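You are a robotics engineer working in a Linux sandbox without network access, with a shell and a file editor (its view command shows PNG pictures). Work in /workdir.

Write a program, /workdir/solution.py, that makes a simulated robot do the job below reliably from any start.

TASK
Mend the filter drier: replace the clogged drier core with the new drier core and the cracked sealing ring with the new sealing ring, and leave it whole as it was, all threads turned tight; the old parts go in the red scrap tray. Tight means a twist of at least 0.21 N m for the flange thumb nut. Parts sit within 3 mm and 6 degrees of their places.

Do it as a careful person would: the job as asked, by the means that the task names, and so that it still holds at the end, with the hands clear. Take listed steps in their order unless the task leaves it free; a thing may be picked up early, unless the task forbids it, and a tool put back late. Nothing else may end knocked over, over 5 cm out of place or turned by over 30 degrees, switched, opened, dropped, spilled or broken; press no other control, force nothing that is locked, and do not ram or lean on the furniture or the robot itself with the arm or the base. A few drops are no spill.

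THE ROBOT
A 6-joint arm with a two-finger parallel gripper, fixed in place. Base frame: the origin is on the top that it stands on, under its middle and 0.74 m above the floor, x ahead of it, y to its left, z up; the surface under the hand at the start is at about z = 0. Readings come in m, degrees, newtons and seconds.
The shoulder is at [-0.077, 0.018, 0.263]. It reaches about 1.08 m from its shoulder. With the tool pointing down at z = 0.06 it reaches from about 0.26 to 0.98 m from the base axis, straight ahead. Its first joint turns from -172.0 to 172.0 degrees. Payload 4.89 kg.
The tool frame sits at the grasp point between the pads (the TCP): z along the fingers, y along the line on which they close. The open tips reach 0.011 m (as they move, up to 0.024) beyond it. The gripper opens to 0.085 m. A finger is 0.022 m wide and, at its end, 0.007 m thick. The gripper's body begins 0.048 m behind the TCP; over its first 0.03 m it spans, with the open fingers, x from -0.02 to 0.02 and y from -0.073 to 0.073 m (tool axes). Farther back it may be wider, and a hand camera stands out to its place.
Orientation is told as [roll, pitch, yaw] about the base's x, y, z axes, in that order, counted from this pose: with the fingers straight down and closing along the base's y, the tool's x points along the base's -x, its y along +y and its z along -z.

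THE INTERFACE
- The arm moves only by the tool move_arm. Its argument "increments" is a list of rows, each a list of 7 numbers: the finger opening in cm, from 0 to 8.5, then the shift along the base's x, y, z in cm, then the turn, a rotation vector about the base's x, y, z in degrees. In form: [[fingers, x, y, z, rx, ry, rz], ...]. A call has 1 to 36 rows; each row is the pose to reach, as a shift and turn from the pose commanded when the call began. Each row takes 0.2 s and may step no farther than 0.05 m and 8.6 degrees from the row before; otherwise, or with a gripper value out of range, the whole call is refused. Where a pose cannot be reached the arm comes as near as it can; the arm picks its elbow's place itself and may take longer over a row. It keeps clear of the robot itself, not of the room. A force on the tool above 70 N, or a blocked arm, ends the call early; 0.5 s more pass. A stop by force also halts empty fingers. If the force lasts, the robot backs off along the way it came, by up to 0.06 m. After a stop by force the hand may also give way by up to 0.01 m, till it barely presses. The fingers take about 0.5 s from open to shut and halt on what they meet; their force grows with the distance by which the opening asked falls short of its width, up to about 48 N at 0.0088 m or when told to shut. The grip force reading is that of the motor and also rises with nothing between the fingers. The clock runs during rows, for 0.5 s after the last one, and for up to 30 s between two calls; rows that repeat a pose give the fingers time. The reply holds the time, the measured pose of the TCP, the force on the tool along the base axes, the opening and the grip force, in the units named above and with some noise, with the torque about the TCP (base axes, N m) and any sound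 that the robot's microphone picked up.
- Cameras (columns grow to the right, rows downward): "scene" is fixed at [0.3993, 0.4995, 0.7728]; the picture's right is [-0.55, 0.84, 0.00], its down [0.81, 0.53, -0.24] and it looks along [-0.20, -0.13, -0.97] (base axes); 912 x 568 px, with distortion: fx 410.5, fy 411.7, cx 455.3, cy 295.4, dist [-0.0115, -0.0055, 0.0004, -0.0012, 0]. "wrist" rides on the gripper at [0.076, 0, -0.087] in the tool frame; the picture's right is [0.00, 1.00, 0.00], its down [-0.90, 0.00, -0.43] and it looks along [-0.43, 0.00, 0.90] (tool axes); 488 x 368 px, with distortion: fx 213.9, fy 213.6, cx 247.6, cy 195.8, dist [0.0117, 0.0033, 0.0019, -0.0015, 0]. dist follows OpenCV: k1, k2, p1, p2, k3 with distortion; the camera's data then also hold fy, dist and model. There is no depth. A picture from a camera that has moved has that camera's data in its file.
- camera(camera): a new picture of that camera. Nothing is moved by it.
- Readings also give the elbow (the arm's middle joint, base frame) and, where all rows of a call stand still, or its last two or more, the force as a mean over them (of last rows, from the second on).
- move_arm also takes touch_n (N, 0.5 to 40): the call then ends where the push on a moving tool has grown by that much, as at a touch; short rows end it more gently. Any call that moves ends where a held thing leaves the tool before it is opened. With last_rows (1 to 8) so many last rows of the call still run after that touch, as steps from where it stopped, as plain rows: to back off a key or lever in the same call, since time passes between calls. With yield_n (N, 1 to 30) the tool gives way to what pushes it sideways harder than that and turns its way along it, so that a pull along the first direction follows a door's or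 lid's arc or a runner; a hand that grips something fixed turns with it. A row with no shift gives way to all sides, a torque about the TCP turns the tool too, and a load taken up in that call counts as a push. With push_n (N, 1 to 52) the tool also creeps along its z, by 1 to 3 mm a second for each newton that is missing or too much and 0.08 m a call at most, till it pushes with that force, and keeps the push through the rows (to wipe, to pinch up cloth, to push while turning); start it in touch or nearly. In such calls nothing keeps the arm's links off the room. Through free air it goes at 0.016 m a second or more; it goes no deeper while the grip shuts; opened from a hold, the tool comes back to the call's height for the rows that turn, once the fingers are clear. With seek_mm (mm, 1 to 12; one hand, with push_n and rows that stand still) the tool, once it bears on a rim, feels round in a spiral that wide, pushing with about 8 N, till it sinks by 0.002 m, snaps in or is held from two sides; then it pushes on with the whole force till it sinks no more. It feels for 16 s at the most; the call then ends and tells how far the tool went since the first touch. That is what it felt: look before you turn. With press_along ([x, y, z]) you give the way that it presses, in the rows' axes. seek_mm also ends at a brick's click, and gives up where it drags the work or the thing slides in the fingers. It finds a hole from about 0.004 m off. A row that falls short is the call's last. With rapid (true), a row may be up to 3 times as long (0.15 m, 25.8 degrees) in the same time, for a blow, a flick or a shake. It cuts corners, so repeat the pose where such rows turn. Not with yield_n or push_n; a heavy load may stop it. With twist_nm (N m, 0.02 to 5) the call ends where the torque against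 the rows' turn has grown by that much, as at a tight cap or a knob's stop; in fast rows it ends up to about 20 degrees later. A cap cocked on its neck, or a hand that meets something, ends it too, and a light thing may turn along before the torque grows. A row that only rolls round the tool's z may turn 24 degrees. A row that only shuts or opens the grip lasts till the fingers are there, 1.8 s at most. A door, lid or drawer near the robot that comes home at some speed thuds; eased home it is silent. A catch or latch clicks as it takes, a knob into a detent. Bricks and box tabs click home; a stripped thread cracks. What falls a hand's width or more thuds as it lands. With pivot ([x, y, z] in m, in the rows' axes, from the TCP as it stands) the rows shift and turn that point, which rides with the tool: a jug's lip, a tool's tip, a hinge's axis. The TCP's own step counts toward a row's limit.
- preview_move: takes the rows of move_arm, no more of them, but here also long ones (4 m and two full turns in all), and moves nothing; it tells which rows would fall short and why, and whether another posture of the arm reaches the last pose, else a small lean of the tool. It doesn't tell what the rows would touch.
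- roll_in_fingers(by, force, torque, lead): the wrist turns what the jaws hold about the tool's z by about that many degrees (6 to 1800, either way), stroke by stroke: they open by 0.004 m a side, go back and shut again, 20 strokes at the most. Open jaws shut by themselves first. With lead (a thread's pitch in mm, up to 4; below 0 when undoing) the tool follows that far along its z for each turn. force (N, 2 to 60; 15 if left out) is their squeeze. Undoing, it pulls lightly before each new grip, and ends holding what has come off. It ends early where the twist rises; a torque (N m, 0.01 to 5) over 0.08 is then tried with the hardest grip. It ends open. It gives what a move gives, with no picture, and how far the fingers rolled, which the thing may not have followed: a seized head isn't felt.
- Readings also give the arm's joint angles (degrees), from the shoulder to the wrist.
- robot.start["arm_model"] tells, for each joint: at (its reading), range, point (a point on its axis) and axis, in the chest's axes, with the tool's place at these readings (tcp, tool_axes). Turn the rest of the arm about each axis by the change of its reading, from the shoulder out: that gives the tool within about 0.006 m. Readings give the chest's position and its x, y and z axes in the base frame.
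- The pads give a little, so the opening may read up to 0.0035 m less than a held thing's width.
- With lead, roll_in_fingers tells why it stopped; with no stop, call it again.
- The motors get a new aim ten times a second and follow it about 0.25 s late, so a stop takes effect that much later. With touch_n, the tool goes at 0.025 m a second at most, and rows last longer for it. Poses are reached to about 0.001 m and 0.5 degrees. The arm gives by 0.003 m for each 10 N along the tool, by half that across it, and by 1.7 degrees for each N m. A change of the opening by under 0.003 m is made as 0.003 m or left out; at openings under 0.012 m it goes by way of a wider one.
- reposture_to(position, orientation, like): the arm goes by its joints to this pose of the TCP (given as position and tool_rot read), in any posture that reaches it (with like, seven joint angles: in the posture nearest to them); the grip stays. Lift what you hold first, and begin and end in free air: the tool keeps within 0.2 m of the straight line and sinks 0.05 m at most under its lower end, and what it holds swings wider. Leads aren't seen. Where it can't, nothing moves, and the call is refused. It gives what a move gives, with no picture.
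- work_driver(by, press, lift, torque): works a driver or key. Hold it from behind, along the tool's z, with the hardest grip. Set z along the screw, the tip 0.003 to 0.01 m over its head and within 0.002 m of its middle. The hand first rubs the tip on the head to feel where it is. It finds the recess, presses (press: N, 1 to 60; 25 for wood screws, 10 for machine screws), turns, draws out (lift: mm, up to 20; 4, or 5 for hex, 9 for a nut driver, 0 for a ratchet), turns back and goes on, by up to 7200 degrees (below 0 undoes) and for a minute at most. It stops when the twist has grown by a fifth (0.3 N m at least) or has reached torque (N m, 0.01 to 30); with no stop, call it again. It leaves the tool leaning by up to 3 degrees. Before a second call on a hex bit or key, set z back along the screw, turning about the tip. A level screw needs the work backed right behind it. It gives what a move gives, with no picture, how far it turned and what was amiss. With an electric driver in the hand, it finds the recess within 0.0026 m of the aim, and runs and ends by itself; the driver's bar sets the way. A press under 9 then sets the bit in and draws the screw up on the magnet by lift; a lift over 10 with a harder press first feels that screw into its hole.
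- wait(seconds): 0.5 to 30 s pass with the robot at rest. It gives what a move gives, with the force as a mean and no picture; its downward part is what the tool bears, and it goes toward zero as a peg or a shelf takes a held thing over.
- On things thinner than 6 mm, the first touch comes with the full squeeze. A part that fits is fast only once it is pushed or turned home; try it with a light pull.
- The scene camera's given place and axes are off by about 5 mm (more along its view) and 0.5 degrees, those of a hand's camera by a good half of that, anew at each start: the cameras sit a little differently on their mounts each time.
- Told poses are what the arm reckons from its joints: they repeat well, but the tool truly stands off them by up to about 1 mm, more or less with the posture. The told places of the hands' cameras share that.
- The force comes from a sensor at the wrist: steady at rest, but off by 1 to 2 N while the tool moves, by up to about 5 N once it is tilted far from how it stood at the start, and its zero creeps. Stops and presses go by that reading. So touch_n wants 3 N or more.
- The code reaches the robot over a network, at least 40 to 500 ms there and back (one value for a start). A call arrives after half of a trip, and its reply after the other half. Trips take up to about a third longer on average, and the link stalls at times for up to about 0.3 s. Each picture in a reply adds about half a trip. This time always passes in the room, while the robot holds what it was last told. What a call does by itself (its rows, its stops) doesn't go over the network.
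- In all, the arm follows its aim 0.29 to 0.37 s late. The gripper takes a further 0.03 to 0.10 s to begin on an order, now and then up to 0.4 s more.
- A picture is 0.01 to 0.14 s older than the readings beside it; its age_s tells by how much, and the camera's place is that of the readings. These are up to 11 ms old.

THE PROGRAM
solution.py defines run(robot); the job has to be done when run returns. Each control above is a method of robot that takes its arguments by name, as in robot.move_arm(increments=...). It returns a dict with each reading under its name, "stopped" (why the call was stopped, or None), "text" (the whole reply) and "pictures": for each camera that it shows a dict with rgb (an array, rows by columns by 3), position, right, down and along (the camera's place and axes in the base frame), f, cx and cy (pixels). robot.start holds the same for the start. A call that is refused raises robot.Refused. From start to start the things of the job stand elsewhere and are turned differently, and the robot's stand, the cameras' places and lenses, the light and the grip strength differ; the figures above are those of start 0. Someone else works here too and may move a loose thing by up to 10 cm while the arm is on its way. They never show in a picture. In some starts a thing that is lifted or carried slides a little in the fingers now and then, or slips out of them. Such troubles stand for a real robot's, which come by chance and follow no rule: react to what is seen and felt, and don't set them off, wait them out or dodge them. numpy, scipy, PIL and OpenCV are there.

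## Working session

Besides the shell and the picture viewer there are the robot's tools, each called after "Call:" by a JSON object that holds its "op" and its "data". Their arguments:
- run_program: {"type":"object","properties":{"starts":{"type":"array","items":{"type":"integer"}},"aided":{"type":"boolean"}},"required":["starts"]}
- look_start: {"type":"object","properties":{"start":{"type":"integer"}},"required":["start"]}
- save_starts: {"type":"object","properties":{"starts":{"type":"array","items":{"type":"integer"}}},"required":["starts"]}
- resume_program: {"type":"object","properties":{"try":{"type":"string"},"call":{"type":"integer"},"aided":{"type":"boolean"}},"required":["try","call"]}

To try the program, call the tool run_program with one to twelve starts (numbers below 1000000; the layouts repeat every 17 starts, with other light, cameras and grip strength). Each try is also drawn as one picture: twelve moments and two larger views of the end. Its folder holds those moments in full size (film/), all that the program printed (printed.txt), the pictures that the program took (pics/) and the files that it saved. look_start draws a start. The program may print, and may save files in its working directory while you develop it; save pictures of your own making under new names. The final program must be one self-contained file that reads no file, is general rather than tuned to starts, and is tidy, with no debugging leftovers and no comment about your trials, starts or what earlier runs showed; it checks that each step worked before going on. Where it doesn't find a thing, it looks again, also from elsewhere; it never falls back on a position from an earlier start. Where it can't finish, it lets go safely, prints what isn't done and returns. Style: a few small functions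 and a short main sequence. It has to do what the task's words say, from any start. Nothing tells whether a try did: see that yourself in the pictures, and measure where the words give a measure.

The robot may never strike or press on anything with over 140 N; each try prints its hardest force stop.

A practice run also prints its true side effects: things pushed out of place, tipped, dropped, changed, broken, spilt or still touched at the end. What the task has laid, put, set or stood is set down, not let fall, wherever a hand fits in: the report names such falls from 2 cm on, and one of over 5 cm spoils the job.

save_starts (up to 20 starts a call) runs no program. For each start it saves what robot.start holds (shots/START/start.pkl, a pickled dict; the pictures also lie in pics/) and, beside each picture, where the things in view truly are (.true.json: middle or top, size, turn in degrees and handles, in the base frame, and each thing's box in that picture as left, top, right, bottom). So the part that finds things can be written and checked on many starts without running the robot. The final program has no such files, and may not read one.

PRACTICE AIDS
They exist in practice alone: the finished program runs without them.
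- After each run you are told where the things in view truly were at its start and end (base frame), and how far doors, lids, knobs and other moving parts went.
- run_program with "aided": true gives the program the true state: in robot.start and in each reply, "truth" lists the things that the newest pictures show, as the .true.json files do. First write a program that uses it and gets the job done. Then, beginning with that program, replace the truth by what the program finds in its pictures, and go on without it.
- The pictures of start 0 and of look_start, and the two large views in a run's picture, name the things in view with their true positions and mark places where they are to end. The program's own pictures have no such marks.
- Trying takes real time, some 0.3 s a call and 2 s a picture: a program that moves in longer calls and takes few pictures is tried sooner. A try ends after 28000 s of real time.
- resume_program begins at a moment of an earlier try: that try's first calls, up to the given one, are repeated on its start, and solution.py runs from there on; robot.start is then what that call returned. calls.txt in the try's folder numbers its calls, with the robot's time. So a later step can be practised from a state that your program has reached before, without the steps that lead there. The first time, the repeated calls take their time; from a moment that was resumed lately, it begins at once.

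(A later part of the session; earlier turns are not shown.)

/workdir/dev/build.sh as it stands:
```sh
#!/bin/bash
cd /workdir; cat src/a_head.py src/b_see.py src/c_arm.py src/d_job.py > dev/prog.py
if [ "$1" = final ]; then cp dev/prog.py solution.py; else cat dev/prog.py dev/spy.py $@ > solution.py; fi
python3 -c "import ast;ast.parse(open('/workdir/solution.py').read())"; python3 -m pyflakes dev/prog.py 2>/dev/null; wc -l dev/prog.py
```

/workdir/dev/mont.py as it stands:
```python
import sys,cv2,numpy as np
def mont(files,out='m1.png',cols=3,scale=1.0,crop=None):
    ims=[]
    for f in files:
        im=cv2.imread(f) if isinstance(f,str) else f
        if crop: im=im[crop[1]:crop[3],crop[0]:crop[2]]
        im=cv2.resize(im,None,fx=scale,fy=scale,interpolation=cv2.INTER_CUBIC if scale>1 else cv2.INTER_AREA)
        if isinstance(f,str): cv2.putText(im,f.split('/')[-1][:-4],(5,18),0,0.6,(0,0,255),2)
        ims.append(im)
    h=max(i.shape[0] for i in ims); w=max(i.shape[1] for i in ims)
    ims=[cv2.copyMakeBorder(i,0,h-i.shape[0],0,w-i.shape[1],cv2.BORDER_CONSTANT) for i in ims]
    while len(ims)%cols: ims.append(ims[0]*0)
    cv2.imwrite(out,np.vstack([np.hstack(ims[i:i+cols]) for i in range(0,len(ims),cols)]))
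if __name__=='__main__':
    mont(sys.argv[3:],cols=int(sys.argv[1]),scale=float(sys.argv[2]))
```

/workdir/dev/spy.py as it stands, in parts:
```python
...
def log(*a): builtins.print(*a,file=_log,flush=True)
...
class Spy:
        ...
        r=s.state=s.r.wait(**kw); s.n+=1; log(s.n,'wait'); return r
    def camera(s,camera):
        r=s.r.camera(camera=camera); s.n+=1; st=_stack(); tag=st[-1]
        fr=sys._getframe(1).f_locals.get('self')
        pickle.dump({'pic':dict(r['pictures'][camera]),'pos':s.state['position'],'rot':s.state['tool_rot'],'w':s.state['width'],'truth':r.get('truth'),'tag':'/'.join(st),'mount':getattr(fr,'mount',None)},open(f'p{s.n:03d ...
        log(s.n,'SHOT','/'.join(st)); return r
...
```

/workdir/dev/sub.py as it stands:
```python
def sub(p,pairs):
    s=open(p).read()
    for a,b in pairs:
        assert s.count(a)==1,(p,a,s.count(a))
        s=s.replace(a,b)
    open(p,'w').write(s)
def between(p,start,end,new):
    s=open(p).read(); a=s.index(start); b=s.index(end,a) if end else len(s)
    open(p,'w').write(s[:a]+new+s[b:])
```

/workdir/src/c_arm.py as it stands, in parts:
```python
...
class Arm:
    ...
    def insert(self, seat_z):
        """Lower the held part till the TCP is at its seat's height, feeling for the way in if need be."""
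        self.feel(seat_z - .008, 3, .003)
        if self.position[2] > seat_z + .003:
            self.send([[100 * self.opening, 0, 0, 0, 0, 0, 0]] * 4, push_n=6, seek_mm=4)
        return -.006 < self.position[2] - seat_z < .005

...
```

```bash
cd /workdir && cat src/d_job.py | head -300
```

```text
# ---------------------------------------------------------------- finding

def measure_drier(arm, guess):
    """Look the guess over from above; if it is the drier, measure it and the hand camera on its nuts."""
    arm.swing(bearing(guess - BASE_AXIS))
    for back in (.08, .03, .12):
        yaw = arm.neutral_yaw(guess) + 90
        arm.venture(level(guess + back * heading(yaw), HIGH), yaw)
        view = arm.look()
        flange = spot_flange(view, guess)
        if flange:
            break
        guess = min(spot_driers(view), key=lambda place: apart(place, guess), default=guess)
    else:
        return None
    rough = Bench(flange[0], nearest_turn(flange[1], arm.neutral_yaw(guess), 180))
    pictures = []
    for across, turn in ((.04, 90), (-.04, 90), (-.04, -90), (.04, -90)):
        arm.move(rough.at(0, across, LOW), rough.yaw + turn)
        pictures.append(arm.look().picture)
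    fit = calibrate(pictures, rough.middle, rough.yaw)
    if fit is None:
        return None
    middle, yaw, arm.mount = fit
    return Bench(middle, yaw)


def find_drier(arm):
    """Lift the hand over anything that its wrist overhangs, and look round for the drier."""
    start, z = bearing(arm.position - BASE_AXIS), arm.position[2] + arm.HAND_LENGTH
    for direction in start + np.array([0, -35, 35, -70, 70]):
        try:
            scene = arm.look("scene")
            arm.swing(direction, z)
            for view in (scene, arm.look()):
                guesses = [place for place in spot_driers(view) if (place - BASE_AXIS) @ heading(direction) > .2]
                bench = guesses and measure_drier(arm, guesses[0])
                if bench:
                    return bench
        except Retry as mishap:
            print(f"Looking elsewhere: {mishap}.")
    raise Trouble("the drier is not to be seen")


def spot_things(view, bench, part):
    """The parts of one kind that stand on the table or have come to rest on their seats."""
    if part is SHELL:
        places = spot_shell(view, bench.middle, .45, bench.on_table)
        from_the_side = abs((view.eye - bench.middle) @ bench.along) < .05
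        if from_the_side and Plan(view, bench.at(0, 0, .15), .01, .002).colour("blue").mean() > .3:
            places = places or [bench.seat(SHELL)]
    else:
        places = [place for place in spot_parts(view, part, bench.middle, .45)
                  if bench.on_table(place) and bench.on_table(place + (view.eye - place) * BLOCK_TOP / view.eye[2])]
        for side in (-1, 1) if part is NUT else (0,):
            places += spot_parts(view, part, bench.seat(part, side), .016, part.seat)
    return [Thing(part, place, bench.yaw) for place in places]


def spot_fallen(views, bench, part, others):
    """The part of this kind that has dropped onto the drier's block, lies on its side or leans, if one is seen."""
    def clear(points, gap=.006):
        gaps = [apart(points, other.place) - other.part.radius - gap for other in others if other.part is not SHELL]
        return np.min([apart(points, bench.middle) - .03, *gaps], 0) > 0

    for view in views if part is not SHELL else []:
        for place in filter(clear, spot_parts(view, part, bench.middle, .11, BLOCK_TOP)):
            return [Thing(part, place, bench.yaw)]
    if part not in RINGS:
        matches = [spot_lying(view, part, bench.middle, .45, lambda points: bench.on_table(points) & clear(points))
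                   for view in views]
        score, place, yaw = max(matches, key=lambda match: match[0])
        if score > LYING_MATCH:
            return [Thing(part, place, yaw, lies=True)]
    if part is not NUT:
        step = .005 + .04 * part.height
        places = np.array([bench.at(a, b) for a in np.arange(-.18, .4, step) for b in np.arange(-.11, .11, step)])
        score, place, yaw, _ = spot_leaning(views, part, places[clear(places, .016)])
        if score > LEANING_MATCH:
            return [Thing(part, level(place, 0), yaw, lies=part not in RINGS)]
    return []


def survey(arm, bench):
    """Find the tray and the loose parts afresh, from further places while some are missing."""
    turn = 90 if arm.yaw > bench.yaw else -90
    missing, tray, seen, views = ALL_PARTS - Counter(thing.part for thing in bench.fixed), None, [], []
    for along, across, turn in ((0, -turn / 3000, turn), (0, turn / 3000, -turn),
                                (-.16, 0, -turn), (.16, 0, -turn), (0, -.15, 90)):
        views.append(look_from(arm, bench, bench.at(along, across, .33), bench.yaw + turn))
        tray = tray or spot_tray(views[-1], bench.middle, .4)
        for part in +missing:
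            for thing in spot_things(views[-1], bench, part):
                known = [other.place for other in bench.fixed + seen if other.part is part]
                if missing[part] and all(apart(thing.place, place) > .025 for place in known):
                    seen.append(thing)
                    missing[part] -= 1
        if tray and not +missing:
            break
    for part in missing.elements():
        seen += spot_fallen(views, bench, part, bench.fixed + seen)
    bench.loose = seen
    if not tray:
        raise Trouble("the scrap tray is not to be seen")
    bench.follow_tray(tray)
    for thing in seen:
        if bench.in_tray(thing.place):
            thing.place = level(thing.place, TRAY_FLOOR)


# ---------------------------------------------------------------- picking up and putting down

def loose_one(bench, part):
    for thing in bench.loose:
        if thing.part is part:
            return thing
    raise Retry(f"the {part.name} is not to be seen")


def look_closer(arm, bench, thing, liked_yaw):
    """Hover over a loose thing and measure it; False if it does not stand there."""
    part = thing.part
    for turn in (0, 30, -30, 0):
        place, yaw, _ = bench.best_grasp(arm, thing, liked_yaw + turn)
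        before = thing.place
        if part is SHELL:
            view = look_from(arm, bench, level(place + arm.CAMERA_BEHIND * heading(yaw), LOW), yaw)
            poses, rough = shell_poses(view, before), spot_shell(view, before, .1, bench.on_table)
        else:
            view = look_from(arm, bench, level(place, before[2] + part.height + .075), yaw)
            poses, rough = [(found, thing.yaw) for found in spot_parts(view, part, before, .05, before[2])], []
        found = poses or [(guess, thing.yaw) for guess in rough] or [(before, thing.yaw)]
        thing.place, thing.yaw = min(found, key=lambda pose: apart(pose[0], before))
        if poses and apart(thing.place, before) < .008:
            break
    return bool(poses) and (part is not NUT or right_way_up(view, thing.place))


def still_there(view, thing, yaw):
    mark, radii = thing.place + thing.part.height * UP, (thing.part.radius, thing.part.bore)
    if thing.part is SHELL:
        mark, radii = thing.place - STUD_SPAN * heading(nearest_turn(thing.yaw, yaw, 180)) + .006 * UP, FLANGE_EYE
    seen, fit = circle(view, mark, radii, .006)
    return fit > .14 and apart(seen, mark) < (.004 if thing.part in (OLD_CORE, OLD_RING) else .0025)


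def quarter_turn(arm, part, place):
    """Grip a lying part with the hand leaning forward, lean back to stand it up, and let go."""
    yaw, hold = arm.neutral_yaw(place), part.grip - PAD
    arm.fingers(part.opening + .012)

    def tcp(z, pitch):
        return level(place, z) + PAD * leaning(yaw, pitch)

    arm.move(tcp(part.radius + .06, 0), yaw)
    arm.move(tcp(part.radius + .06, 50), yaw, 50)
    arm.grip(part, tcp(part.radius, 50)[2], pitch=50, slack=.012)
    for pitch in (50, 0, -35):
        arm.move(tcp(np.hypot(hold, part.radius) + .008, pitch), yaw, pitch)
    arm.feel(tcp(hold - .004, -35)[2], 3, .003, -35)
    arm.release(part.opening + .008)
    arm.move(arm.position + (part.height - hold + .03) * UP, yaw, -35)
    arm.move(arm.position, yaw)


def look_down_on(arm, bench, thing):
    """Measure a thing that does not stand as it should; returns how many quarter turns will right it."""
    part, yaw = thing.part, arm.neutral_yaw(thing.place)
    for _ in range(2):
        lookout = level(thing.place + arm.CAMERA_BEHIND * heading(yaw), .07 + 1.5 * part.height)
        view = look_from(arm, bench, lookout, yaw)
        upside_down = spot_parts(view, NUT, thing.place, .02) if part is NUT else []
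        score, *pose = spot_lying(view, part, thing.place, .05, bench.on_table)
        if not upside_down and score < LYING_MATCH:
            raise Retry(f"the {part.name} is not where it was")
        thing.place, thing.yaw = (upside_down[0], yaw) if upside_down else pose
    return 2 if upside_down else 1


def lift_fallen(arm, bench, thing, grips, held):
    """Lift a fallen thing, reckoned with as the held part, by the best of these grips."""
    grip, place, yaw, opening = bench.best_lying_grasp(arm, thing, grips, held.grip)
    arm.fingers(opening)
    travel(arm, bench, place + (held.height - held.grip + .04) * UP, yaw)
    least, most = held.width if held.squeeze else (grip[3] - .005, grip[3] + .005)
    arm.grip(held._replace(opening=opening, width=(least, most)), place[2], slack=.012)
    arm.load = arm.load._replace(grip=arm.position[2], width=(.7 * least, most))
    bench.gripped(thing)
    draw_off(arm, arm.position[2] + .03, 15)
    return grip


def stand_up(arm, bench, thing):
    """Take a fallen thing to where there is room, lay it out in line with the arm and turn it upright."""
    part, quarters = thing.part, look_down_on(arm, bench, thing)
    if quarters == 1:
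        grip = lift_fallen(arm, bench, thing, lying_grips(part), on_its_side(part))
    else:
        grip = lift_fallen(arm, bench, thing, [(turn, 0, 0, 2 * part.radius) for turn in range(0, 360, 30)], part)
    place = bench.turning_place(arm)
    over, yaw = hand_over(arm, Thing(part, place, arm.neutral_yaw(place)), grip)
    travel(arm, bench, level(over, arm.load.grip + .018), yaw)
    set_down(arm)
    for quarter in range(quarters):
        quarter_turn(arm, part, place + .008 * quarter * heading(arm.neutral_yaw(place)))


def lay_flat(arm, bench, thing):
    """Measure a thing that leans or lies on something, take it across its slope and lay it on the table."""
    part, yaw = thing.part, arm.neutral_yaw(thing.place)
    arm.fingers(.085)
    views = [look_from(arm, bench, level(thing.place, .14 + part.height), yaw + turn) for turn in (-80, 0, 80)]
    shifts = np.linspace(-1, 1, 25) * (.028 + .3 * part.height)
    nearby = level(thing.place, 0) + list(product(shifts, shifts, np.linspace(0, BLOCK_TOP - .003, 4)))
    score, thing.place, thing.yaw, thing.tilt = spot_leaning(views, part, nearby)
    if score < LEANING_MATCH:
        raise Retry(f"the {part.name} is not where it was")
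    if part in RINGS:
        turns = (0, -20, 20, -40, 40, 90) if thing.place[2] < BLOCK_TOP / 3 else [bench.yaw - thing.yaw]
        grips = [(turn + back, along, 0, 2 * part.radius) for turn in turns for along in (0, .008) for back in (0, 180)]
        lift_fallen(arm, bench, thing, grips, SQUASHED_RING._replace(name=part.name, height=2 * part.radius))
    else:
        lift_fallen(arm, bench, thing, lying_grips(part), on_its_side(part))
    park(arm, bench)


def pick_up(arm, bench, thing, liked_yaw):
    """Measure a loose thing from close by and grip it; returns by how much the hand is turned against it.

    What crowds it is moved and what has fallen is put right first. The remedies take turns while tries fail.
    """
    part, remedy = thing.part, len(bench.mishaps) % 3
    neighbour = bench.crowding(arm, thing)
    if neighbour and remedy == 0:
        pick_up(arm, bench, neighbour, liked_yaw)
        park(arm, bench)
    arm.fingers(part.opening)
    awkward = thing.lies or part in RINGS and (remedy == 2 or thing.place[2] == BLOCK_TOP)
    if awkward or not look_closer(arm, bench, thing, liked_yaw):
        put_right = lay_flat if part in RINGS or remedy == 2 and part is not NUT else stand_up
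        put_right(arm, bench, thing)
        raise Retry(f"the {part.name} had to be put right")
    place, yaw, side = bench.best_grasp(arm, thing, liked_yaw)
    above = level(place, thing.place[2] + part.height + .04)
    travel(arm, bench, above, yaw)
    arm.settle(above, yaw)
    if not still_there(arm.look(), thing, yaw):
        raise Retry(f"the {part.name} has moved")
    arm.grip(part, place[2], side)
    bench.gripped(thing)
    return nearest_turn(yaw - thing.yaw, 0, 180)


def grip_on_drier(arm, bench, thing, part, z, yaw):
    """Come down round a thing on the drier and grip it as that part, with the TCP at this height."""
    arm.fingers(part.opening)
    above = level(thing.place, max(part.seat + part.height + .025, z + .02))
    travel(arm, bench, above, yaw)
    arm.settle(above, yaw)
    arm.grip(part, z)
    bench.gripped(thing)


def take(arm, bench, part):
    """Grip a core or the shell, on the table or the drier; returns the hand's yaw that sets it square to the drier."""
    thing = bench.on_seat(part)
    if not thing:
        return bench.yaw + pick_up(arm, bench, loose_one(bench, part), bench.yaw)
    grip_on_drier(arm, bench, thing, part, part.seat + part.grip, bench.yaw)
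    return bench.yaw


def draw_off(arm, z, force):
    """Lift the held part off its seat, but do not force it."""
    part = arm.load
    if arm.feel(z, force):
        arm.release(part.opening)
        raise Retry(f"the {part.name} does not come off")


def set_down(arm, floor=0.0):
    """Lower the held part till it stands on the floor below, let go and rise."""
    part = arm.load
    arm.feel(floor + .022, 3, .003)
    arm.release(part.opening)
    arm.rise(floor + part.height + .05)


def park(arm, bench):
    """Stand the held part on a free place of the table."""
    part = arm.load
    place = bench.free_place(part, arm.position)
    yaw = bench.best_grasp(arm, Thing(part, place, arm.yaw), arm.yaw)[1]
    travel(arm, bench, level(place - arm.side * heading(yaw + 90), part.grip + .018), yaw)
    set_down(arm)
    bench.loose.append(Thing(part, place, yaw))
    return place


def let_go(arm, bench):
```

```bash
cd /workdir && cat src/d_job.py | tail -n +301; cat dev/resume2.py dev/resume.py dev/p6.py dev/p4.py
```

```text
    """Leave the hand empty and clear, without dropping what it still holds."""
    for put_down in (partial(park, arm, bench), partial(set_down, arm)):
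        if arm.load and arm.gripping:
            arm.load = arm.load._replace(width=(0, .085))
            with suppress(Retry):
                put_down()
    arm.release(max(arm.opening, arm.state["width"] + .008 * arm.gripping))
    arm.rise(LOW)
    arm.fingers(.06)


def seen_at(arm, part, place, slack=.0025):
    """Look from above whether a ring or a core stands in this place."""
    arm.move(place + (part.height + .066) * UP, slack=.03)
    arm.fingers(.065)
    places = spot_parts(arm.look(), part, place, .02, place[2])
    return bool(places) and apart(places[0], place) < slack


def scrap(arm, bench, part):
    """Set the held part down in the tray: the core at its far end, the ring at the end that the core leaves free."""
    cores = [thing.place for thing in bench.fixed + bench.loose if thing.part is OLD_CORE]
    for _ in range(3):
        middle, yaw = bench.tray[0], nearest_turn(bench.tray[1], bench.yaw, 180)
        far = np.clip(arm.REACH + .005 - apart(middle, BASE_AXIS), .015, .035)
        ends = middle + far * heading(yaw), middle - min(.07 - far, .038) * heading(yaw)
        place = level(max(ends, key=lambda end: apart(end, cores[0] if cores else bench.middle)), TRAY_FLOOR)
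        travel(arm, bench, level(place - arm.side * heading(yaw + 90), TRAY_RIM + part.grip + .03), yaw)
        bench.follow_tray(spot_tray(arm.look(), middle, .12) or bench.tray)
        if apart(bench.tray[0], middle) < .015:
            break
    set_down(arm, TRAY_FLOOR)
    if not seen_at(arm, part, place, .02):
        raise Retry(f"the {part.name} does not stand in the tray")
    bench.fixed.append(Thing(part, place, yaw))


# ---------------------------------------------------------------- the steps

def take_nut_off(arm, bench, side):
    stud, nut = bench.seat(NUT, side), bench.on_seat(NUT, side)
    low, high = bench.stroke_range(arm, side)
    arm.fingers(STROKE_OPENING)
    travel(arm, bench, level(stud, .12), low)
    arm.settle(level(stud, .1), low)
    while bench.turns[side] < THREAD_TURNS + 3:
        place = level(stud, NUT_GRIP + .004 * min(bench.turns[side] / 5, 1))
        if arm.position[2] > place[2] + .005 and arm.feel(place[2]):
            raise Retry("the fingers did not get round the nut")
        arm.settle(place, low)
        if bench.turns[side] > THREAD_TURNS + .2:
            arm.grip(NUT, place[2])
            bench.gripped(nut)
            arm.move(arm.position, (low + high) / 2)
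            if not arm.feel(STUD_TOP + NUT.grip + .006, 6, .002):
                arm.move(level(bench.at(side * .1, 0), arm.position[2]))
                bench.nut_places[side] = park(arm, bench)
                return
            bench.fixed.append(nut)
            arm.release(STROKE_OPENING)
            arm.move(place, low)
        if arm.strokes(high - low, 4):
            raise Retry("a stroke on the nut was blocked")
        bench.turns[side] += 4 * min(high - low, 45) / 360
    raise Trouble("the nut does not come off")


def take_shell_off(arm, bench):
    take(arm, bench, SHELL)
    draw_off(arm, STUD_TOP + SHELL.grip + .004, 25)
    arm.move(level(arm.position, OLD_CORE.seat + OLD_CORE.height + SHELL.grip + .012), step=.02)
    park(arm, bench)


def scrap_core(arm, bench):
    take(arm, bench, OLD_CORE)
    if arm.position[2] > OLD_CORE.seat + OLD_CORE.grip / 2:
        draw_off(arm, STUD_TOP + OLD_CORE.grip + .012, 38)
    scrap(arm, bench, OLD_CORE)


def scrap_ring(arm, bench):
    ring = bench.on_seat(OLD_RING)
    if ring:
        grip_on_drier(arm, bench, ring, SQUASHED_RING, OLD_RING.seat + .021, bench.yaw)
        if arm.state["width"] < 2 * OLD_RING.radius - .005:  # it is not round its seat, so it has to come easily
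            draw_off(arm, arm.position[2] + .02, 15)
        arm.move(level(arm.position, STUD_TOP + SQUASHED_RING.grip + .012), step=.005)
    else:
        pick_up(arm, bench, loose_one(bench, OLD_RING), bench.yaw)
    scrap(arm, bench, OLD_RING)


def fit_ring(arm, bench):
    ring = bench.on_seat(NEW_RING)
    if ring:
        for yaw in (bench.yaw + 90, bench.yaw):              # a pinch each way centres it, and it drops home
            arm.fingers(.08)
            travel(arm, bench, bench.at(0, 0, .09), yaw)
            arm.feel(NEW_RING.seat + .023)
            arm.fingers(2 * NEW_RING.radius)
            arm.fingers(.065)
        bench.gripped(ring)
    else:
        pick_up(arm, bench, loose_one(bench, NEW_RING), bench.yaw)
        above = bench.at(0, -.96 * arm.side, STUD_TOP + NEW_RING.grip + .006)
        travel(arm, bench, above, bench.yaw)
        arm.settle(above, bench.yaw)
        arm.feel(.075, 3, .002)
        arm.release(.014)
        arm.move(level(arm.position, .11))
    if not seen_at(arm, NEW_RING, bench.seat(NEW_RING)):
        raise Retry("the new ring is not in its seat")
    bench.fixed.append(Thing(NEW_RING, bench.seat(NEW_RING), bench.yaw))


def fit_core(arm, bench):
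    take(arm, bench, NEW_CORE)
    above = bench.at(0, 0, STUD_TOP + NEW_CORE.grip + .01)
    travel(arm, bench, above, bench.yaw)
    arm.settle(above, bench.yaw)
    top = arm.position + (NEW_CORE.height - NEW_CORE.grip) * UP
    if apart(circle(arm.look(), top, (NEW_CORE.radius, NEW_CORE.bore), .015)[0], top) > .0035:
        raise Slip("the new core has shifted in the fingers")
    if not arm.insert(NEW_CORE.seat + NEW_CORE.grip):
        raise Retry("the new core does not go onto its spigot")
    arm.release(NEW_CORE.opening)
    if not seen_at(arm, NEW_CORE, bench.seat(NEW_CORE)):
        raise Retry("the new core is not in its seat")
    bench.fixed.append(Thing(NEW_CORE, bench.seat(NEW_CORE), bench.yaw))


def fit_shell(arm, bench):
    yaw = take(arm, bench, SHELL)
    above = bench.at(0, 0, NEW_CORE.seat + NEW_CORE.height + SHELL.grip + .008)
    travel(arm, bench, above, yaw)
    arm.settle(above, yaw)
    arm.feel(STUD_TOP + SHELL.grip + .004)
    if not arm.insert(SHELL.seat + SHELL.grip):
        raise Retry("the shell does not go onto its studs")
    arm.release(SHELL.opening)
    bench.fixed.append(Thing(SHELL, bench.seat(SHELL), bench.yaw))


def tighten(arm, stud, low, high):
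    """Inch a seated nut on till the wrist feels the full twist; True if it is tight."""
    arm.fingers(STROKE_OPENING)
    arm.settle(level(stud, NUT_GRIP), arm.yaw if arm.yaw > low + 20 else min(arm.yaw + 45, high))
    zero, twist = arm.state["ft_torque"][2], 0.0
    arm.fingers(0)
    while twist < TIGHT and arm.yaw > low + 1:
        arm.send([[0, 0, 0, 0, 0, 0, -2.5]])
        twist = max(twist, arm.state["ft_torque"][2] - zero)
    arm.fingers(STROKE_OPENING)
    return twist > .8 * TIGHT


def start_nut(arm, bench, side, yaw):
    """Set a nut on its stud, unless one has landed there."""
    stud, nut, places = bench.seat(NUT, side), bench.on_seat(NUT, side), bench.nut_places
    above = level(stud, STUD_TOP + NUT.grip + .006)
    if nut:
        grip_on_drier(arm, bench, nut, NUT, NUT_GRIP + .004, yaw)
    else:
        nuts = [thing for thing in bench.loose if thing.part is NUT] or [loose_one(bench, NUT)]
        pick_up(arm, bench, min(nuts, key=lambda n: apart(n.place, places[side]) - apart(n.place, places[-side])), yaw)
        travel(arm, bench, bench.at(side * .1, 0, above[2]), yaw)
    if apart(arm.position, stud) > .004:
        arm.rise(above[2])
        arm.settle(above, yaw)
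    if not arm.insert(NUT_GRIP + .004):
        raise Retry("the nut does not go onto its stud")
    arm.load = None


def fit_nut(arm, bench, side):
    stud = bench.seat(NUT, side)
    low, high = bench.stroke_range(arm, side)
    start_nut(arm, bench, side, high)
    arm.strokes(low - high, 1)
    for turns in np.arange(0, THREAD_TURNS + 3, 4 * min(high - low, 45) / 360):
        arm.settle(level(stud, NUT_GRIP + .004 * max(1 - turns / 4, 0)), high)
        if arm.strokes(low - high, 4, twist_nm=.15) and tighten(arm, stud, low, high):
            break
    else:
        raise Trouble("the nut does not get tight")
    if turns < THREAD_TURNS - 2:
        raise Trouble("the nut binds before it is down")
    bench.fixed.append(Thing(NUT, stud, bench.yaw))


def off_drier(part):
    return lambda bench: all(thing.place[2] < BLOCK_TOP for thing in bench.fixed + bench.loose if thing.part is part)


# may_wait: whether the later steps can go ahead although this one is not done.
Step = namedtuple("Step", "name action is_done may_wait", defaults=[lambda bench: False])
STEPS = [
    Step("take the near nut off", partial(take_nut_off, side=-1), lambda bench: not bench.on_seat(NUT, -1)),
    Step("take the far nut off", partial(take_nut_off, side=1), lambda bench: not bench.on_seat(NUT, 1)),
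    Step("take the shell off", take_shell_off, lambda bench: bench.set_aside(SHELL), off_drier(SHELL)),
    Step("scrap the clogged core", scrap_core, lambda bench: bench.scrapped(OLD_CORE), off_drier(OLD_CORE)),
    Step("scrap the cracked ring", scrap_ring, lambda bench: bench.scrapped(OLD_RING), off_drier(OLD_RING)),
    Step("fit the new ring", fit_ring, lambda bench: bench.fitted(NEW_RING)),
    Step("fit the new core", fit_core, lambda bench: bench.fitted(NEW_CORE)),
    Step("fit the shell", fit_shell, lambda bench: bench.fitted(SHELL)),
    Step("tighten the far nut", partial(fit_nut, side=1), lambda bench: bench.fitted(NUT, 1)),
    Step("tighten the near nut", partial(fit_nut, side=-1), lambda bench: bench.fitted(NUT, -1)),
]


def carry_out(arm, bench, step):
    """Do one step and look the bench over; after a mishap it is taken up again. True if it is done."""
    for _ in range(TRIES):
        try:
            step.action(arm, bench)
        except Retry as mishap:
            print(f"Trying again: {mishap}.")
            bench.mishaps.append((arm.position, arm.yaw))
            let_go(arm, bench)
        survey(arm, bench)
        if step.is_done(bench):
            return True
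    if not step.may_wait(bench):
        raise Trouble(f"no try to {step.name} worked")
    return False


def run(robot):
    arm, bench, left = Arm(robot), None, [step.name for step in STEPS]
    try:
        bench = find_drier(arm)
        survey(arm, bench)
        for step in STEPS:
            if carry_out(arm, bench, step):
                left.remove(step.name)
    except (Trouble, robot.Refused) as trouble:
        print(f"Stopped: {trouble}.")
    if bench:
        try:
            let_go(arm, bench)
        except (Trouble, robot.Refused) as trouble:
            print(f"Not clear of the work: {trouble}.")
    print(f"Not done: {', '.join(left)}." if left else "Done: the drier is mended and the old parts are in the tray.")
"""resume2.py NSTEPS RUN:START:CALL ... -> dev/state.py (restores the bench for whichever moment is resumed)"""
import sys,pickle,glob,numpy as np
L=lambda x: np.array(x).tolist()
out=[]
for a in sys.argv[2:]:
    run,start,call=a.split(':'); r=f'/workdir/runs/{run}_start{start}'
    f=max(f for f in glob.glob(r+'/state_*.pk') if int(f[-6:-3])<=int(call)); d=pickle.load(open(f,'rb'))
    clock=float(open(r+'/calls.txt').read().split('\n')[int(call)-1].split()[1])
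    out.append(dict(clock=clock,mount=L(d['mount']),middle=L(d['middle']),yaw=float(d['yaw']),fixed=[(n,p,float(y)) for n,p,y in d['fixed'] if not(n in d['step'] and int(call)>d['n'])],
        nut={k:L(v) for k,v in d['nut_places'].items()},turns={k:float(v) for k,v in d['turns'].items()},step=d['step']))
    print(a,clock,d['step'])
open('/workdir/dev/state.py','w').write(f'''
MOMENTS={out!r}
def find_drier(arm):
    d=min(MOMENTS,key=lambda m:abs(m['clock']-arm.state['clock']))
    arm.mount=np.array(d['mount']); arm.opening=.06
    b=Bench(np.array(d['middle']),d['yaw'])
    P={{p.name:p for p in ALL_PARTS}}
    b.fixed=[Thing(P[n],np.array(p),y) for n,p,y in d['fixed']]
    b.nut_places={{k:np.array(v) for k,v in d['nut'].items()}}
    b.turns=d['turns']; b.tray=b.at(.26,0),b.yaw
    i=[s[0] for s in STEPS].index(d['step']); STEPS[:]=STEPS[i:i+{sys.argv[1]}]
    return b
''')
"""resume.py RUN START CALL -> dev/state.py (restores bench at that step marker)"""
import sys,pickle,glob,numpy as np
run,start,call=sys.argv[1:4]
d=pickle.load(open(glob.glob(f'/workdir/runs/{run}*_start{start}/state_{int(call):03d}.pk')[0],'rb'))
L=lambda x: np.array(x).tolist()
open('/workdir/dev/state.py','w').write(f'''
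def find_drier(arm):
    arm.mount=np.array({L(d['mount'])}); arm.opening={float(d['opening'])}
    b=Bench(np.array({L(d['middle'])}),{float(d['yaw'])})
    P={{p.name:p for p in ALL_PARTS}}
    b.fixed=[Thing(P[n],np.array(p),y) for n,p,y in {[(n,p,float(y)) for n,p,y in d['fixed']]}]
    b.nut_places={{k:np.array(v) for k,v in { {k:L(v) for k,v in d['nut_places'].items()} }.items()}}
    b.turns={ {k:float(v) for k,v in d['turns'].items()} }
    return b
ALL_STEPS=list(STEPS)
STEPS[:]=STEPS[[s[0] for s in STEPS].index({d['step']!r}):]
''')
print(d['step'])
STEPS[:]=STEPS[:5]; TRIES=8
_park=park
def park(arm,bench):
    if arm.load.name=='shell' and not DR['done']['shell']:
        DR['done']['shell']=1; r=np.random.default_rng(int(abs(arm.mount[1])*1e7))
        s=max((1,-1),key=lambda s:min(apart(t.place,bench.at(0,s*.12)) for t in bench.loose))
        travel(arm,bench,bench.at(0,s*r.uniform(.09,.16),.13),bench.yaw)
        t=r.choice([0,40])*s*bench.along
        arm.send([[0,0,0,0,*(t*k/6)] for k in range(1,7)]); log('!!! dropping shell'); arm.release(.085)
        arm.send([[8.5,0,0,k*2,0,0,0] for k in range(1,5)]); arm.reach(arm.position)
        raise Slip('TEST drop shell')
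    return _park(arm,bench)
DR={'rng':None,'done':Counter()}
_set_down=set_down
def set_down(arm,floor=0.0):
    if floor==TRAY_FLOOR and DR['done'][arm.load.name]<2:
        if DR['rng'] is None: DR['rng']=np.random.default_rng(int(abs(arm.mount[0])*1e7))
        r=DR['rng']; part=arm.load; DR['done'][part.name]+=1
        core='core' in part.name
        off=(r.uniform(-.08,.0) if core else r.uniform(-.008,.015))*heading(arm.yaw)+r.uniform(-.025,.025)*heading(arm.yaw+90)
        pitch=r.uniform(-35,35) if core else r.uniform(-5,5)
        arm.reach(arm.position+off+(0 if core else .03)*UP,arm.yaw+r.uniform(-30,30),pitch)
        log('!!! dropping',part.name,np.round(off*1000),pitch)
        arm.release(part.opening); arm.reach(arm.position+.06*UP)
        raise Slip('TEST drop '+part.name)
    return _set_down(arm,floor)
SL={'load':None,'left':1e9,'n':0,'rng':None,'done':Counter()}
CHANCE={'thumb nut':.4,'shell':.35,'new core':.5,'clogged core':.5,'new ring':.5,'cracked ring':.4}
_send=Arm.send
def send(self,rows,**options):
    rows=np.array(rows,float)
    if SL['rng'] is None and self.mount.any(): SL['rng']=np.random.default_rng(int(abs(self.mount[0])*1e7))
    if not self.load: SL['load']=None
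    elif SL['load'] is None:
        SL['load']=self.load; n=self.load.name; SL['z']=self.position[2]
        SL['left']=SL['rng'].integers(0,16) if SL['rng'].random()<CHANCE.get(n,0) and SL['done'][n]<1+(n=='thumb nut') and SL['n']<4 else 1e9
    if self.load and np.abs(rows[:,1:4]).max()>.3 and SL['left']<1e8:
        up=self.position[2]+rows[:,3]/100>SL['z']+.012
        for k in range(len(rows)):
            if up[k]:
                SL['left']-=1
                if SL['left']<0:
                    rows[k:,0]=6.2 if self.load.squeeze>.02 else 100*self.state['width']+.9; SL['left']=1e9; SL['n']+=1; SL['done'][self.load.name]+=1
                    rows=rows[:k+3]
                    log('!!! dropping',self.load.name,'at',np.round(self.position*1000+rows[k,1:4]*10)); break
    return _send(self,rows,**options)
Arm.send=send
```

```bash
cd /workdir && ls runs | tail -20; grep -l preview runs/*/calls.txt | head; f=$(grep -l preview runs/*/calls.txt | tail -1); [ -n "$f" ] && head -c 600 $f; cat dev/pm.py | head -30
```

```text
061_start541
062_start532
063_start521
064_start2000
064_start2001
064_start2002
064_start2003
064_start2004
064_start2005
064_start2006
064_start2007
064_start2008
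064_start2009
064_start2010
064_start2011
065_start2005
066_start2003
067_start2011
068_start2005
069_start2005
runs/026_start201/calls.txt
runs/069_start2005/calls.txt
1 0.1 s camera
2 7.6 s move_arm
3 7.8 s camera
4 11.6 s move_arm
5 18.2 s move_arm
6 18.5 s camera
7 20.8 s move_arm
8 21.0 s camera
9 22.4 s move_arm
10 22.6 s camera
11 26.1 s move_arm
12 29.4 s move_arm
13 29.7 s camera
14 31.1 s move_arm
15 31.4 s camera
16 33.9 s move_arm
17 34.1 s camera
18 37.2 s move_arm
19 37.4 s preview_move
20 37.6 s preview_move
21 37.9 s preview_move
22 38.1 s preview_move
23 38.4 s preview_move
24 38.6 s preview_move
25 38.9 s preview_move
26 39.1 s preview_move
27 39.3 s preview_move
28 39.5 s preview_move
29 39.8 s preview_move
30 40.0 s preview_move
31 40.2 s import sys,pickle,cv2,glob,os
sys.path.insert(0,os.path.dirname(__file__))
from mont import mont
def load(f): return pickle.load(open(f,'rb'))
def pm(files,cols=6,scale=.65,out='m1.png'):
    ims=[]
    for f in files:
        im=load(f)['pic']['rgb'][:,:,::-1].copy()
        if im.shape[1]>500: im=cv2.resize(im,(488,304),interpolation=cv2.INTER_AREA)
        cv2.putText(im,f.split('/')[-2][:3]+' '+f.split('/')[-1][:-4],(5,20),0,.7,(0,0,255),2); ims.append(im)
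    mont(ims,out,cols,scale)
if __name__=='__main__': pm(sys.argv[3:],int(sys.argv[1]),float(sys.argv[2]))
```

```bash
cd /workdir && python3 - <<'E'
import sys; sys.path.insert(0,'dev')
from sub import sub
sub('dev/spy.py',[("    def camera(s,camera):","""    def preview_move(s,**kw):
        r=s.r.preview_move(**kw); s.n+=1; log(s.n,'preview',r['text'][:110].replace('\\n',' | ')); return r
    def camera(s,camera):""")])
E
python3 dev/resume2.py 1 064:2003:202 064:2005:348 064:2011:253 && dev/build.sh dev/state.py
```

```text
064:2003:202 629.2 fit the shell
064:2005:348 960.0 fit the shell
064:2011:253 676.4 fit the shell
1277 dev/prog.py
```

Call:
{"op": "resume_program", "data": {"try": "064_start2003", "call": 202, "aided": true}}

```text
start 2003: the program ran to its end; ended at 966 s after 191 calls; force stops 0; side effects: none; picture: runs/070_start2003/film.png
truly, at the start (base frame, m): new drier core middle [0.266, 0.396, 0.038], turned 37.0 degrees; new sealing ring middle [0.169, 0.33, 0.004], turned -84.0 degrees; drier shell middle [0.17, 0.49, 0.103], turned 90.0 degrees; flange thumb nut middle [0.17, 0.434, 0.058], turned 90.0 degrees; flange thumb nut middle [0.17, 0.546, 0.058], turned 90.0 degrees; scrap top [0.17, 0.75, 0.004], turned 90.0 degrees; drier leaflet middle [-0.181, 0.488, 0.243], turned 90.0 degrees
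truly, at the end (base frame, m): drier shell middle [0.17, 0.489, 0.103], turned -90.0 degrees; flange thumb nut middle [0.061, 0.431, 0.008], turned -121.0 degrees; flange thumb nut middle [0.1, 0.611, 0.008], turned -53.0 degrees; clogged drier core middle [0.17, 0.788, 0.042], turned 90.0 degrees; cracked sealing ring middle [0.167, 0.712, 0.008], turned 90.0 degrees; scrap top [0.17, 0.75, 0.004], turned 90.0 degrees; drier leaflet middle [-0.181, 0.488, 0.243], turned 90.0 degrees; red scrap tray middle [0.17, 0.75, 0.015], turned 90.0 degrees
Trying again: the lying shell was not gripped.
Trying again: the lying shell was not gripped.
Trying again: the shell had to be put right.
Trying again: the lying shell slipped.
Trying again: the shell had to be put right.
Not done: take the near nut off, take the far nut off, take the shell off, scrap the clogged core, scrap the cracked ring, fit the new ring, fit the new core, tighten the far nut, tighten the near nut.
```

Call:
{"op": "resume_program", "data": {"try": "064_start2005", "call": 348, "aided": true}}

```text
start 2005: the program ran to its end; ended at 1211 s after 244 calls; force stops 0; side effects: none; picture: runs/071_start2005/film.png
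truly, at the start (base frame, m): new drier core middle [0.333, -0.414, 0.038], turned -4.0 degrees; new sealing ring middle [0.412, -0.725, 0.004], turned 127.0 degrees; drier shell middle [0.28, -0.59, 0.103], turned -90.0 degrees; flange thumb nut middle [0.28, -0.534, 0.058], turned -90.0 degrees; flange thumb nut middle [0.28, -0.646, 0.058], turned -90.0 degrees; scrap top [0.28, -0.85, 0.004], turned -90.0 degrees; drier leaflet middle [0.644, -0.59, 0.243], turned -90.0 degrees
truly, at the end (base frame, m): drier shell middle [0.279, -0.591, 0.103], turned 90.0 degrees; flange thumb nut middle [0.22, -0.46, 0.008], turned 132.0 degrees; flange thumb nut middle [0.22, -0.72, 0.008], turned -58.0 degrees; clogged drier core middle [0.28, -0.878, 0.042], turned -90.0 degrees; cracked sealing ring middle [0.28, -0.808, 0.008], turned -87.0 degrees; scrap top [0.28, -0.85, 0.004], turned -90.0 degrees; drier leaflet middle [0.644, -0.59, 0.243], turned -90.0 degrees; red scrap tray middle [0.28, -0.85, 0.015], turned -90.0 degrees
Trying again: the hand cannot get at the shell.
Trying again: the hand cannot get at the shell.
Trying again: the shell had to be put right.
Trying again: the shell had to be put right.
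Not done: take the near nut off, take the far nut off, take the shell off, scrap the clogged core, scrap the cracked ring, fit the new ring, fit the new core, tighten the far nut, tighten the near nut.
```

```bash
cd /workdir && cat dev/lf.py; python3 dev/lf.py 070 2003 'grip|>>>|seen|preview|draw_off|set_down' | cut -c1-210 | head -70
```

```text
"""lf.py RUN START REGEX [lo hi]: log lines in the drier's frame"""
import sys,glob,pickle,numpy as np,re
sys.path.insert(0,'dev')
import prog as P
run=f'runs/{sys.argv[1]}_start{sys.argv[2]}'; lo,hi=map(int,sys.argv[4:6] or (0,9999))
s=pickle.load(open(sorted(glob.glob(f'{run}/state*.pk'))[0],'rb')); b=P.Bench(s['middle'],s['yaw'])
f=lambda q:','.join('%d'%round(x) for x in 1000*np.array([(q-b.middle)@b.along,(q-b.middle)@b.across,q[2]]))
n=0; prev=None
for l in open(run+'/log.txt').read().split('\n'):
    m=re.match(r'(\d+) (\S+) t\d+ (\[.*?\]) (\S+) F (\[.*?\]) Tz \S+ (w\S+ f\S+)',l)
    if m: n=int(m[1])
    if not(lo<=n<=hi and re.search(sys.argv[3],l)): continue
    if not m: print(l.replace('Trying again: the ','')[:70]); continue
    p=np.array(eval(m[3]))/1000; y=float(m[4]); T=[]
    for name,o,t in re.findall(r"\('(\w+)', (\[.*?\]), (\d+)\)",l):
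        o=np.array(eval(o))/1000; T.append(f"{name}({f(p+o[0]*P.heading(y)+o[1]*P.heading(y+90)+o[2]*P.UP)} t{min(int(t),180-int(t))})")
    print(n,'/'.join(x[:8] for x in m[2].split('/')[-3:]),f(p),'y%d'%round((y-b.yaw+180)%360-180),'F'+m[5].replace(' ',''),m[6],*T,'STOP'*('stopped' in l))
   seen [('thumb nut', [99, 611, 0], ''), ('thumb nut', [60, 431, 0], 
16 preview every row is in reach
20 lift_fal/grip/feel 58,-110,63 y160 F[0,0,-1] w79.6 f0 STOP
>>> lying shell was not gripped.
   seen [('thumb nut', [99, 611, 0], ''), ('thumb nut', [60, 431, 0], 
39 preview every row is in reach
43 lift_fal/grip/feel 40,-105,94 y170 F[0,0,0] w61.6 f0 STOP
>>> lying shell was not gripped.
   seen [('thumb nut', [60, 431, 0], ''), ('thumb nut', [99, 611, 0], 
65 preview every row is in reach
69 lift_fal/grip/feel 33,-69,65 y75 F[0,0,0] w79.3 f0 shell(38,-56,54 t66) 
70 lift_fal/grip/fingers 33,-70,66 y75 F[0,0,2] w51.5 f39 shell(38,-56,54 t66) 
71 lift_fal/draw_off/feel 33,-70,94 y75 F[-1,0,-6] w51.2 f36 shell(37,-56,80 t65) 
75 park/set_down/feel 30,-180,67 y75 F[0,1,-6] w51.2 f36 shell(34,-166,54 t66) STOP
76 set_down/release/fingers 30,-180,67 y75 F[0,0,-2] w79.6 f0 shell(31,-158,29 t86) 
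77 set_down/rise/move 30,-180,114 y75 F[-1,0,-1] w79.6 f0 
>>> shell had to be put right.
   seen [('thumb nut', [62, 432, 0], ''), ('thumb nut', [101, 613, 0],
96 preview every row is in reach
100 lift_fal/grip/feel 31,-156,48 y70 F[0,0,0] w79.6 f0 shell(31,-158,29 t86) 
101 lift_fal/grip/fingers 32,-156,48 y70 F[-1,0,1] w51.2 f39 shell(31,-159,28 t86) 
102 lift_fal/draw_off/feel 31,-155,78 y70 F[-1,0,-5] w51.2 f38 shell(30,-158,58 t86) 
>>> lying shell slipped.
   seen [('thumb nut', [60, 431, 0], ''), ('thumb nut', [99, 611, 0], 
132 preview every row is in reach
136 lift_fal/grip/feel -187,-257,47 y-60 F[0,1,-1] w79.6 f0 shell(-177,-273,29 t86) 
137 lift_fal/grip/fingers -187,-257,47 y-60 F[-1,1,0] w50.7 f38 shell(-177,-273,28 t86) 
138 lift_fal/draw_off/feel -187,-256,77 y-60 F[0,1,-6] w50.7 f39 shell(-178,-272,58 t86) 
141 stand_up/set_down/feel -188,-252,48 y-66 F[0,0,-5] w50.7 f39 shell(-180,-268,28 t86) STOP
142 set_down/release/fingers -188,-252,48 y-66 F[0,0,-2] w80.3 f0 shell(-181,-269,29 t86) 
143 set_down/rise/move -188,-251,114 y-66 F[0,0,-1] w80.3 f0 
147 quarter_/grip/feel -175,-281,42 y-66 F[1,2,-1] w80.3 f0 shell(-175,-282,23 t86) 
148 quarter_/grip/fingers -175,-281,43 y-66 F[1,2,2] w50.7 f38 shell(-173,-283,23 t86) 
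>>> shell had to be put right.
   seen [('thumb nut', [60, 431, 0], ''), ('thumb nut', [99, 611, 0], 
179 pick_up/grip/feel -186,-254,82 y29 F[0,0,0] w70.5 f0 shell(-187,-253,60 t0) 
180 pick_up/grip/fingers -186,-253,81 y29 F[-1,0,0] w51.2 f39 shell(-187,-254,59 t0) 
   seen [('thumb nut', [101, 612, 0], ''), ('thumb nut', [62, 432, 0],
>>> Not done: take the near nut off, take the far nut off, take the sh
```

```bash
cd /workdir && grep -c preview runs/071_start2005/log.txt; python3 dev/lf.py 071 2005 'grip|>>>|seen|draw_off|set_down' | cut -c1-210 | head -50
```

```text
110
   seen [('thumb nut', [219, -459, 0], ''), ('thumb nut', [220, -720, 
>>> hand cannot get at the shell.
   seen [('thumb nut', [220, -720, 0], ''), ('thumb nut', [220, -460, 
>>> hand cannot get at the shell.
   seen [('thumb nut', [220, -460, 0], ''), ('thumb nut', [221, -720, 
167 lift_fal/grip/feel -22,-258,48 y-90 F[0,0,1] w80.0 f0 shell(-24,-290,28 t86) 
168 lift_fal/grip/fingers -22,-258,49 y-90 F[0,1,2] w52.3 f36 shell(-23,-290,29 t86) 
169 lift_fal/draw_off/feel -21,-258,79 y-90 F[-1,0,-4] w52.3 f35 shell(-22,-290,57 t83) 
172 park/set_down/feel -30,-160,52 y-90 F[-1,0,-4] w52.3 f36 shell(-30,-192,30 t83) STOP
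173 set_down/release/fingers -30,-160,52 y-90 F[-1,0,0] w80.0 f0 shell(-28,-192,29 t86) 
174 set_down/rise/move -30,-160,114 y-90 F[0,0,0] w80.0 f0 
>>> shell had to be put right.
   seen [('thumb nut', [220, -459, 0], ''), ('thumb nut', [220, -720, 
197 lift_fal/grip/feel -31,-193,48 y-90 F[0,0,1] w80.0 f0 shell(-30,-191,29 t86) 
198 lift_fal/grip/fingers -31,-193,49 y-90 F[0,0,1] w51.9 f36 shell(-31,-191,29 t86) 
199 lift_fal/draw_off/feel -31,-194,78 y-90 F[0,0,-4] w51.9 f36 shell(-31,-193,58 t86) 
203 stand_up/set_down/feel -199,90,50 y24 F[-1,0,-4] w51.5 f34 shell(-200,90,29 t86) STOP
204 set_down/release/fingers -200,91,50 y24 F[0,0,0] w79.2 f0 shell(-201,90,29 t86) 
205 set_down/rise/move -200,90,114 y24 F[0,0,0] w79.2 f0 
209 quarter_/grip/feel -189,95,42 y24 F[-1,2,0] w82.3 f0 shell(-187,95,25 t86) 
210 quarter_/grip/fingers -189,95,42 y24 F[-1,2,0] w52.3 f36 shell(-187,96,25 t86) 
>>> shell had to be put right.
   seen [('thumb nut', [219, -462, 0], ''), ('thumb nut', [219, -722, 
231 pick_up/grip/feel -205,89,81 y-48 F[0,0,1] w69.8 f0 shell(-206,89,59 t0) 
232 pick_up/grip/fingers -206,89,82 y-48 F[0,0,1] w51.1 f36 shell(-206,89,60 t0) 
   seen [('thumb nut', [219, -462, 0], ''), ('thumb nut', [220, -722, 
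>>> Not done: take the near nut off, take the far nut off, take the sh
```

```bash
cd /workdir && cp -r src src_v5 && dev/build.sh dev/p4.py
```

```text
1277 dev/prog.py
```

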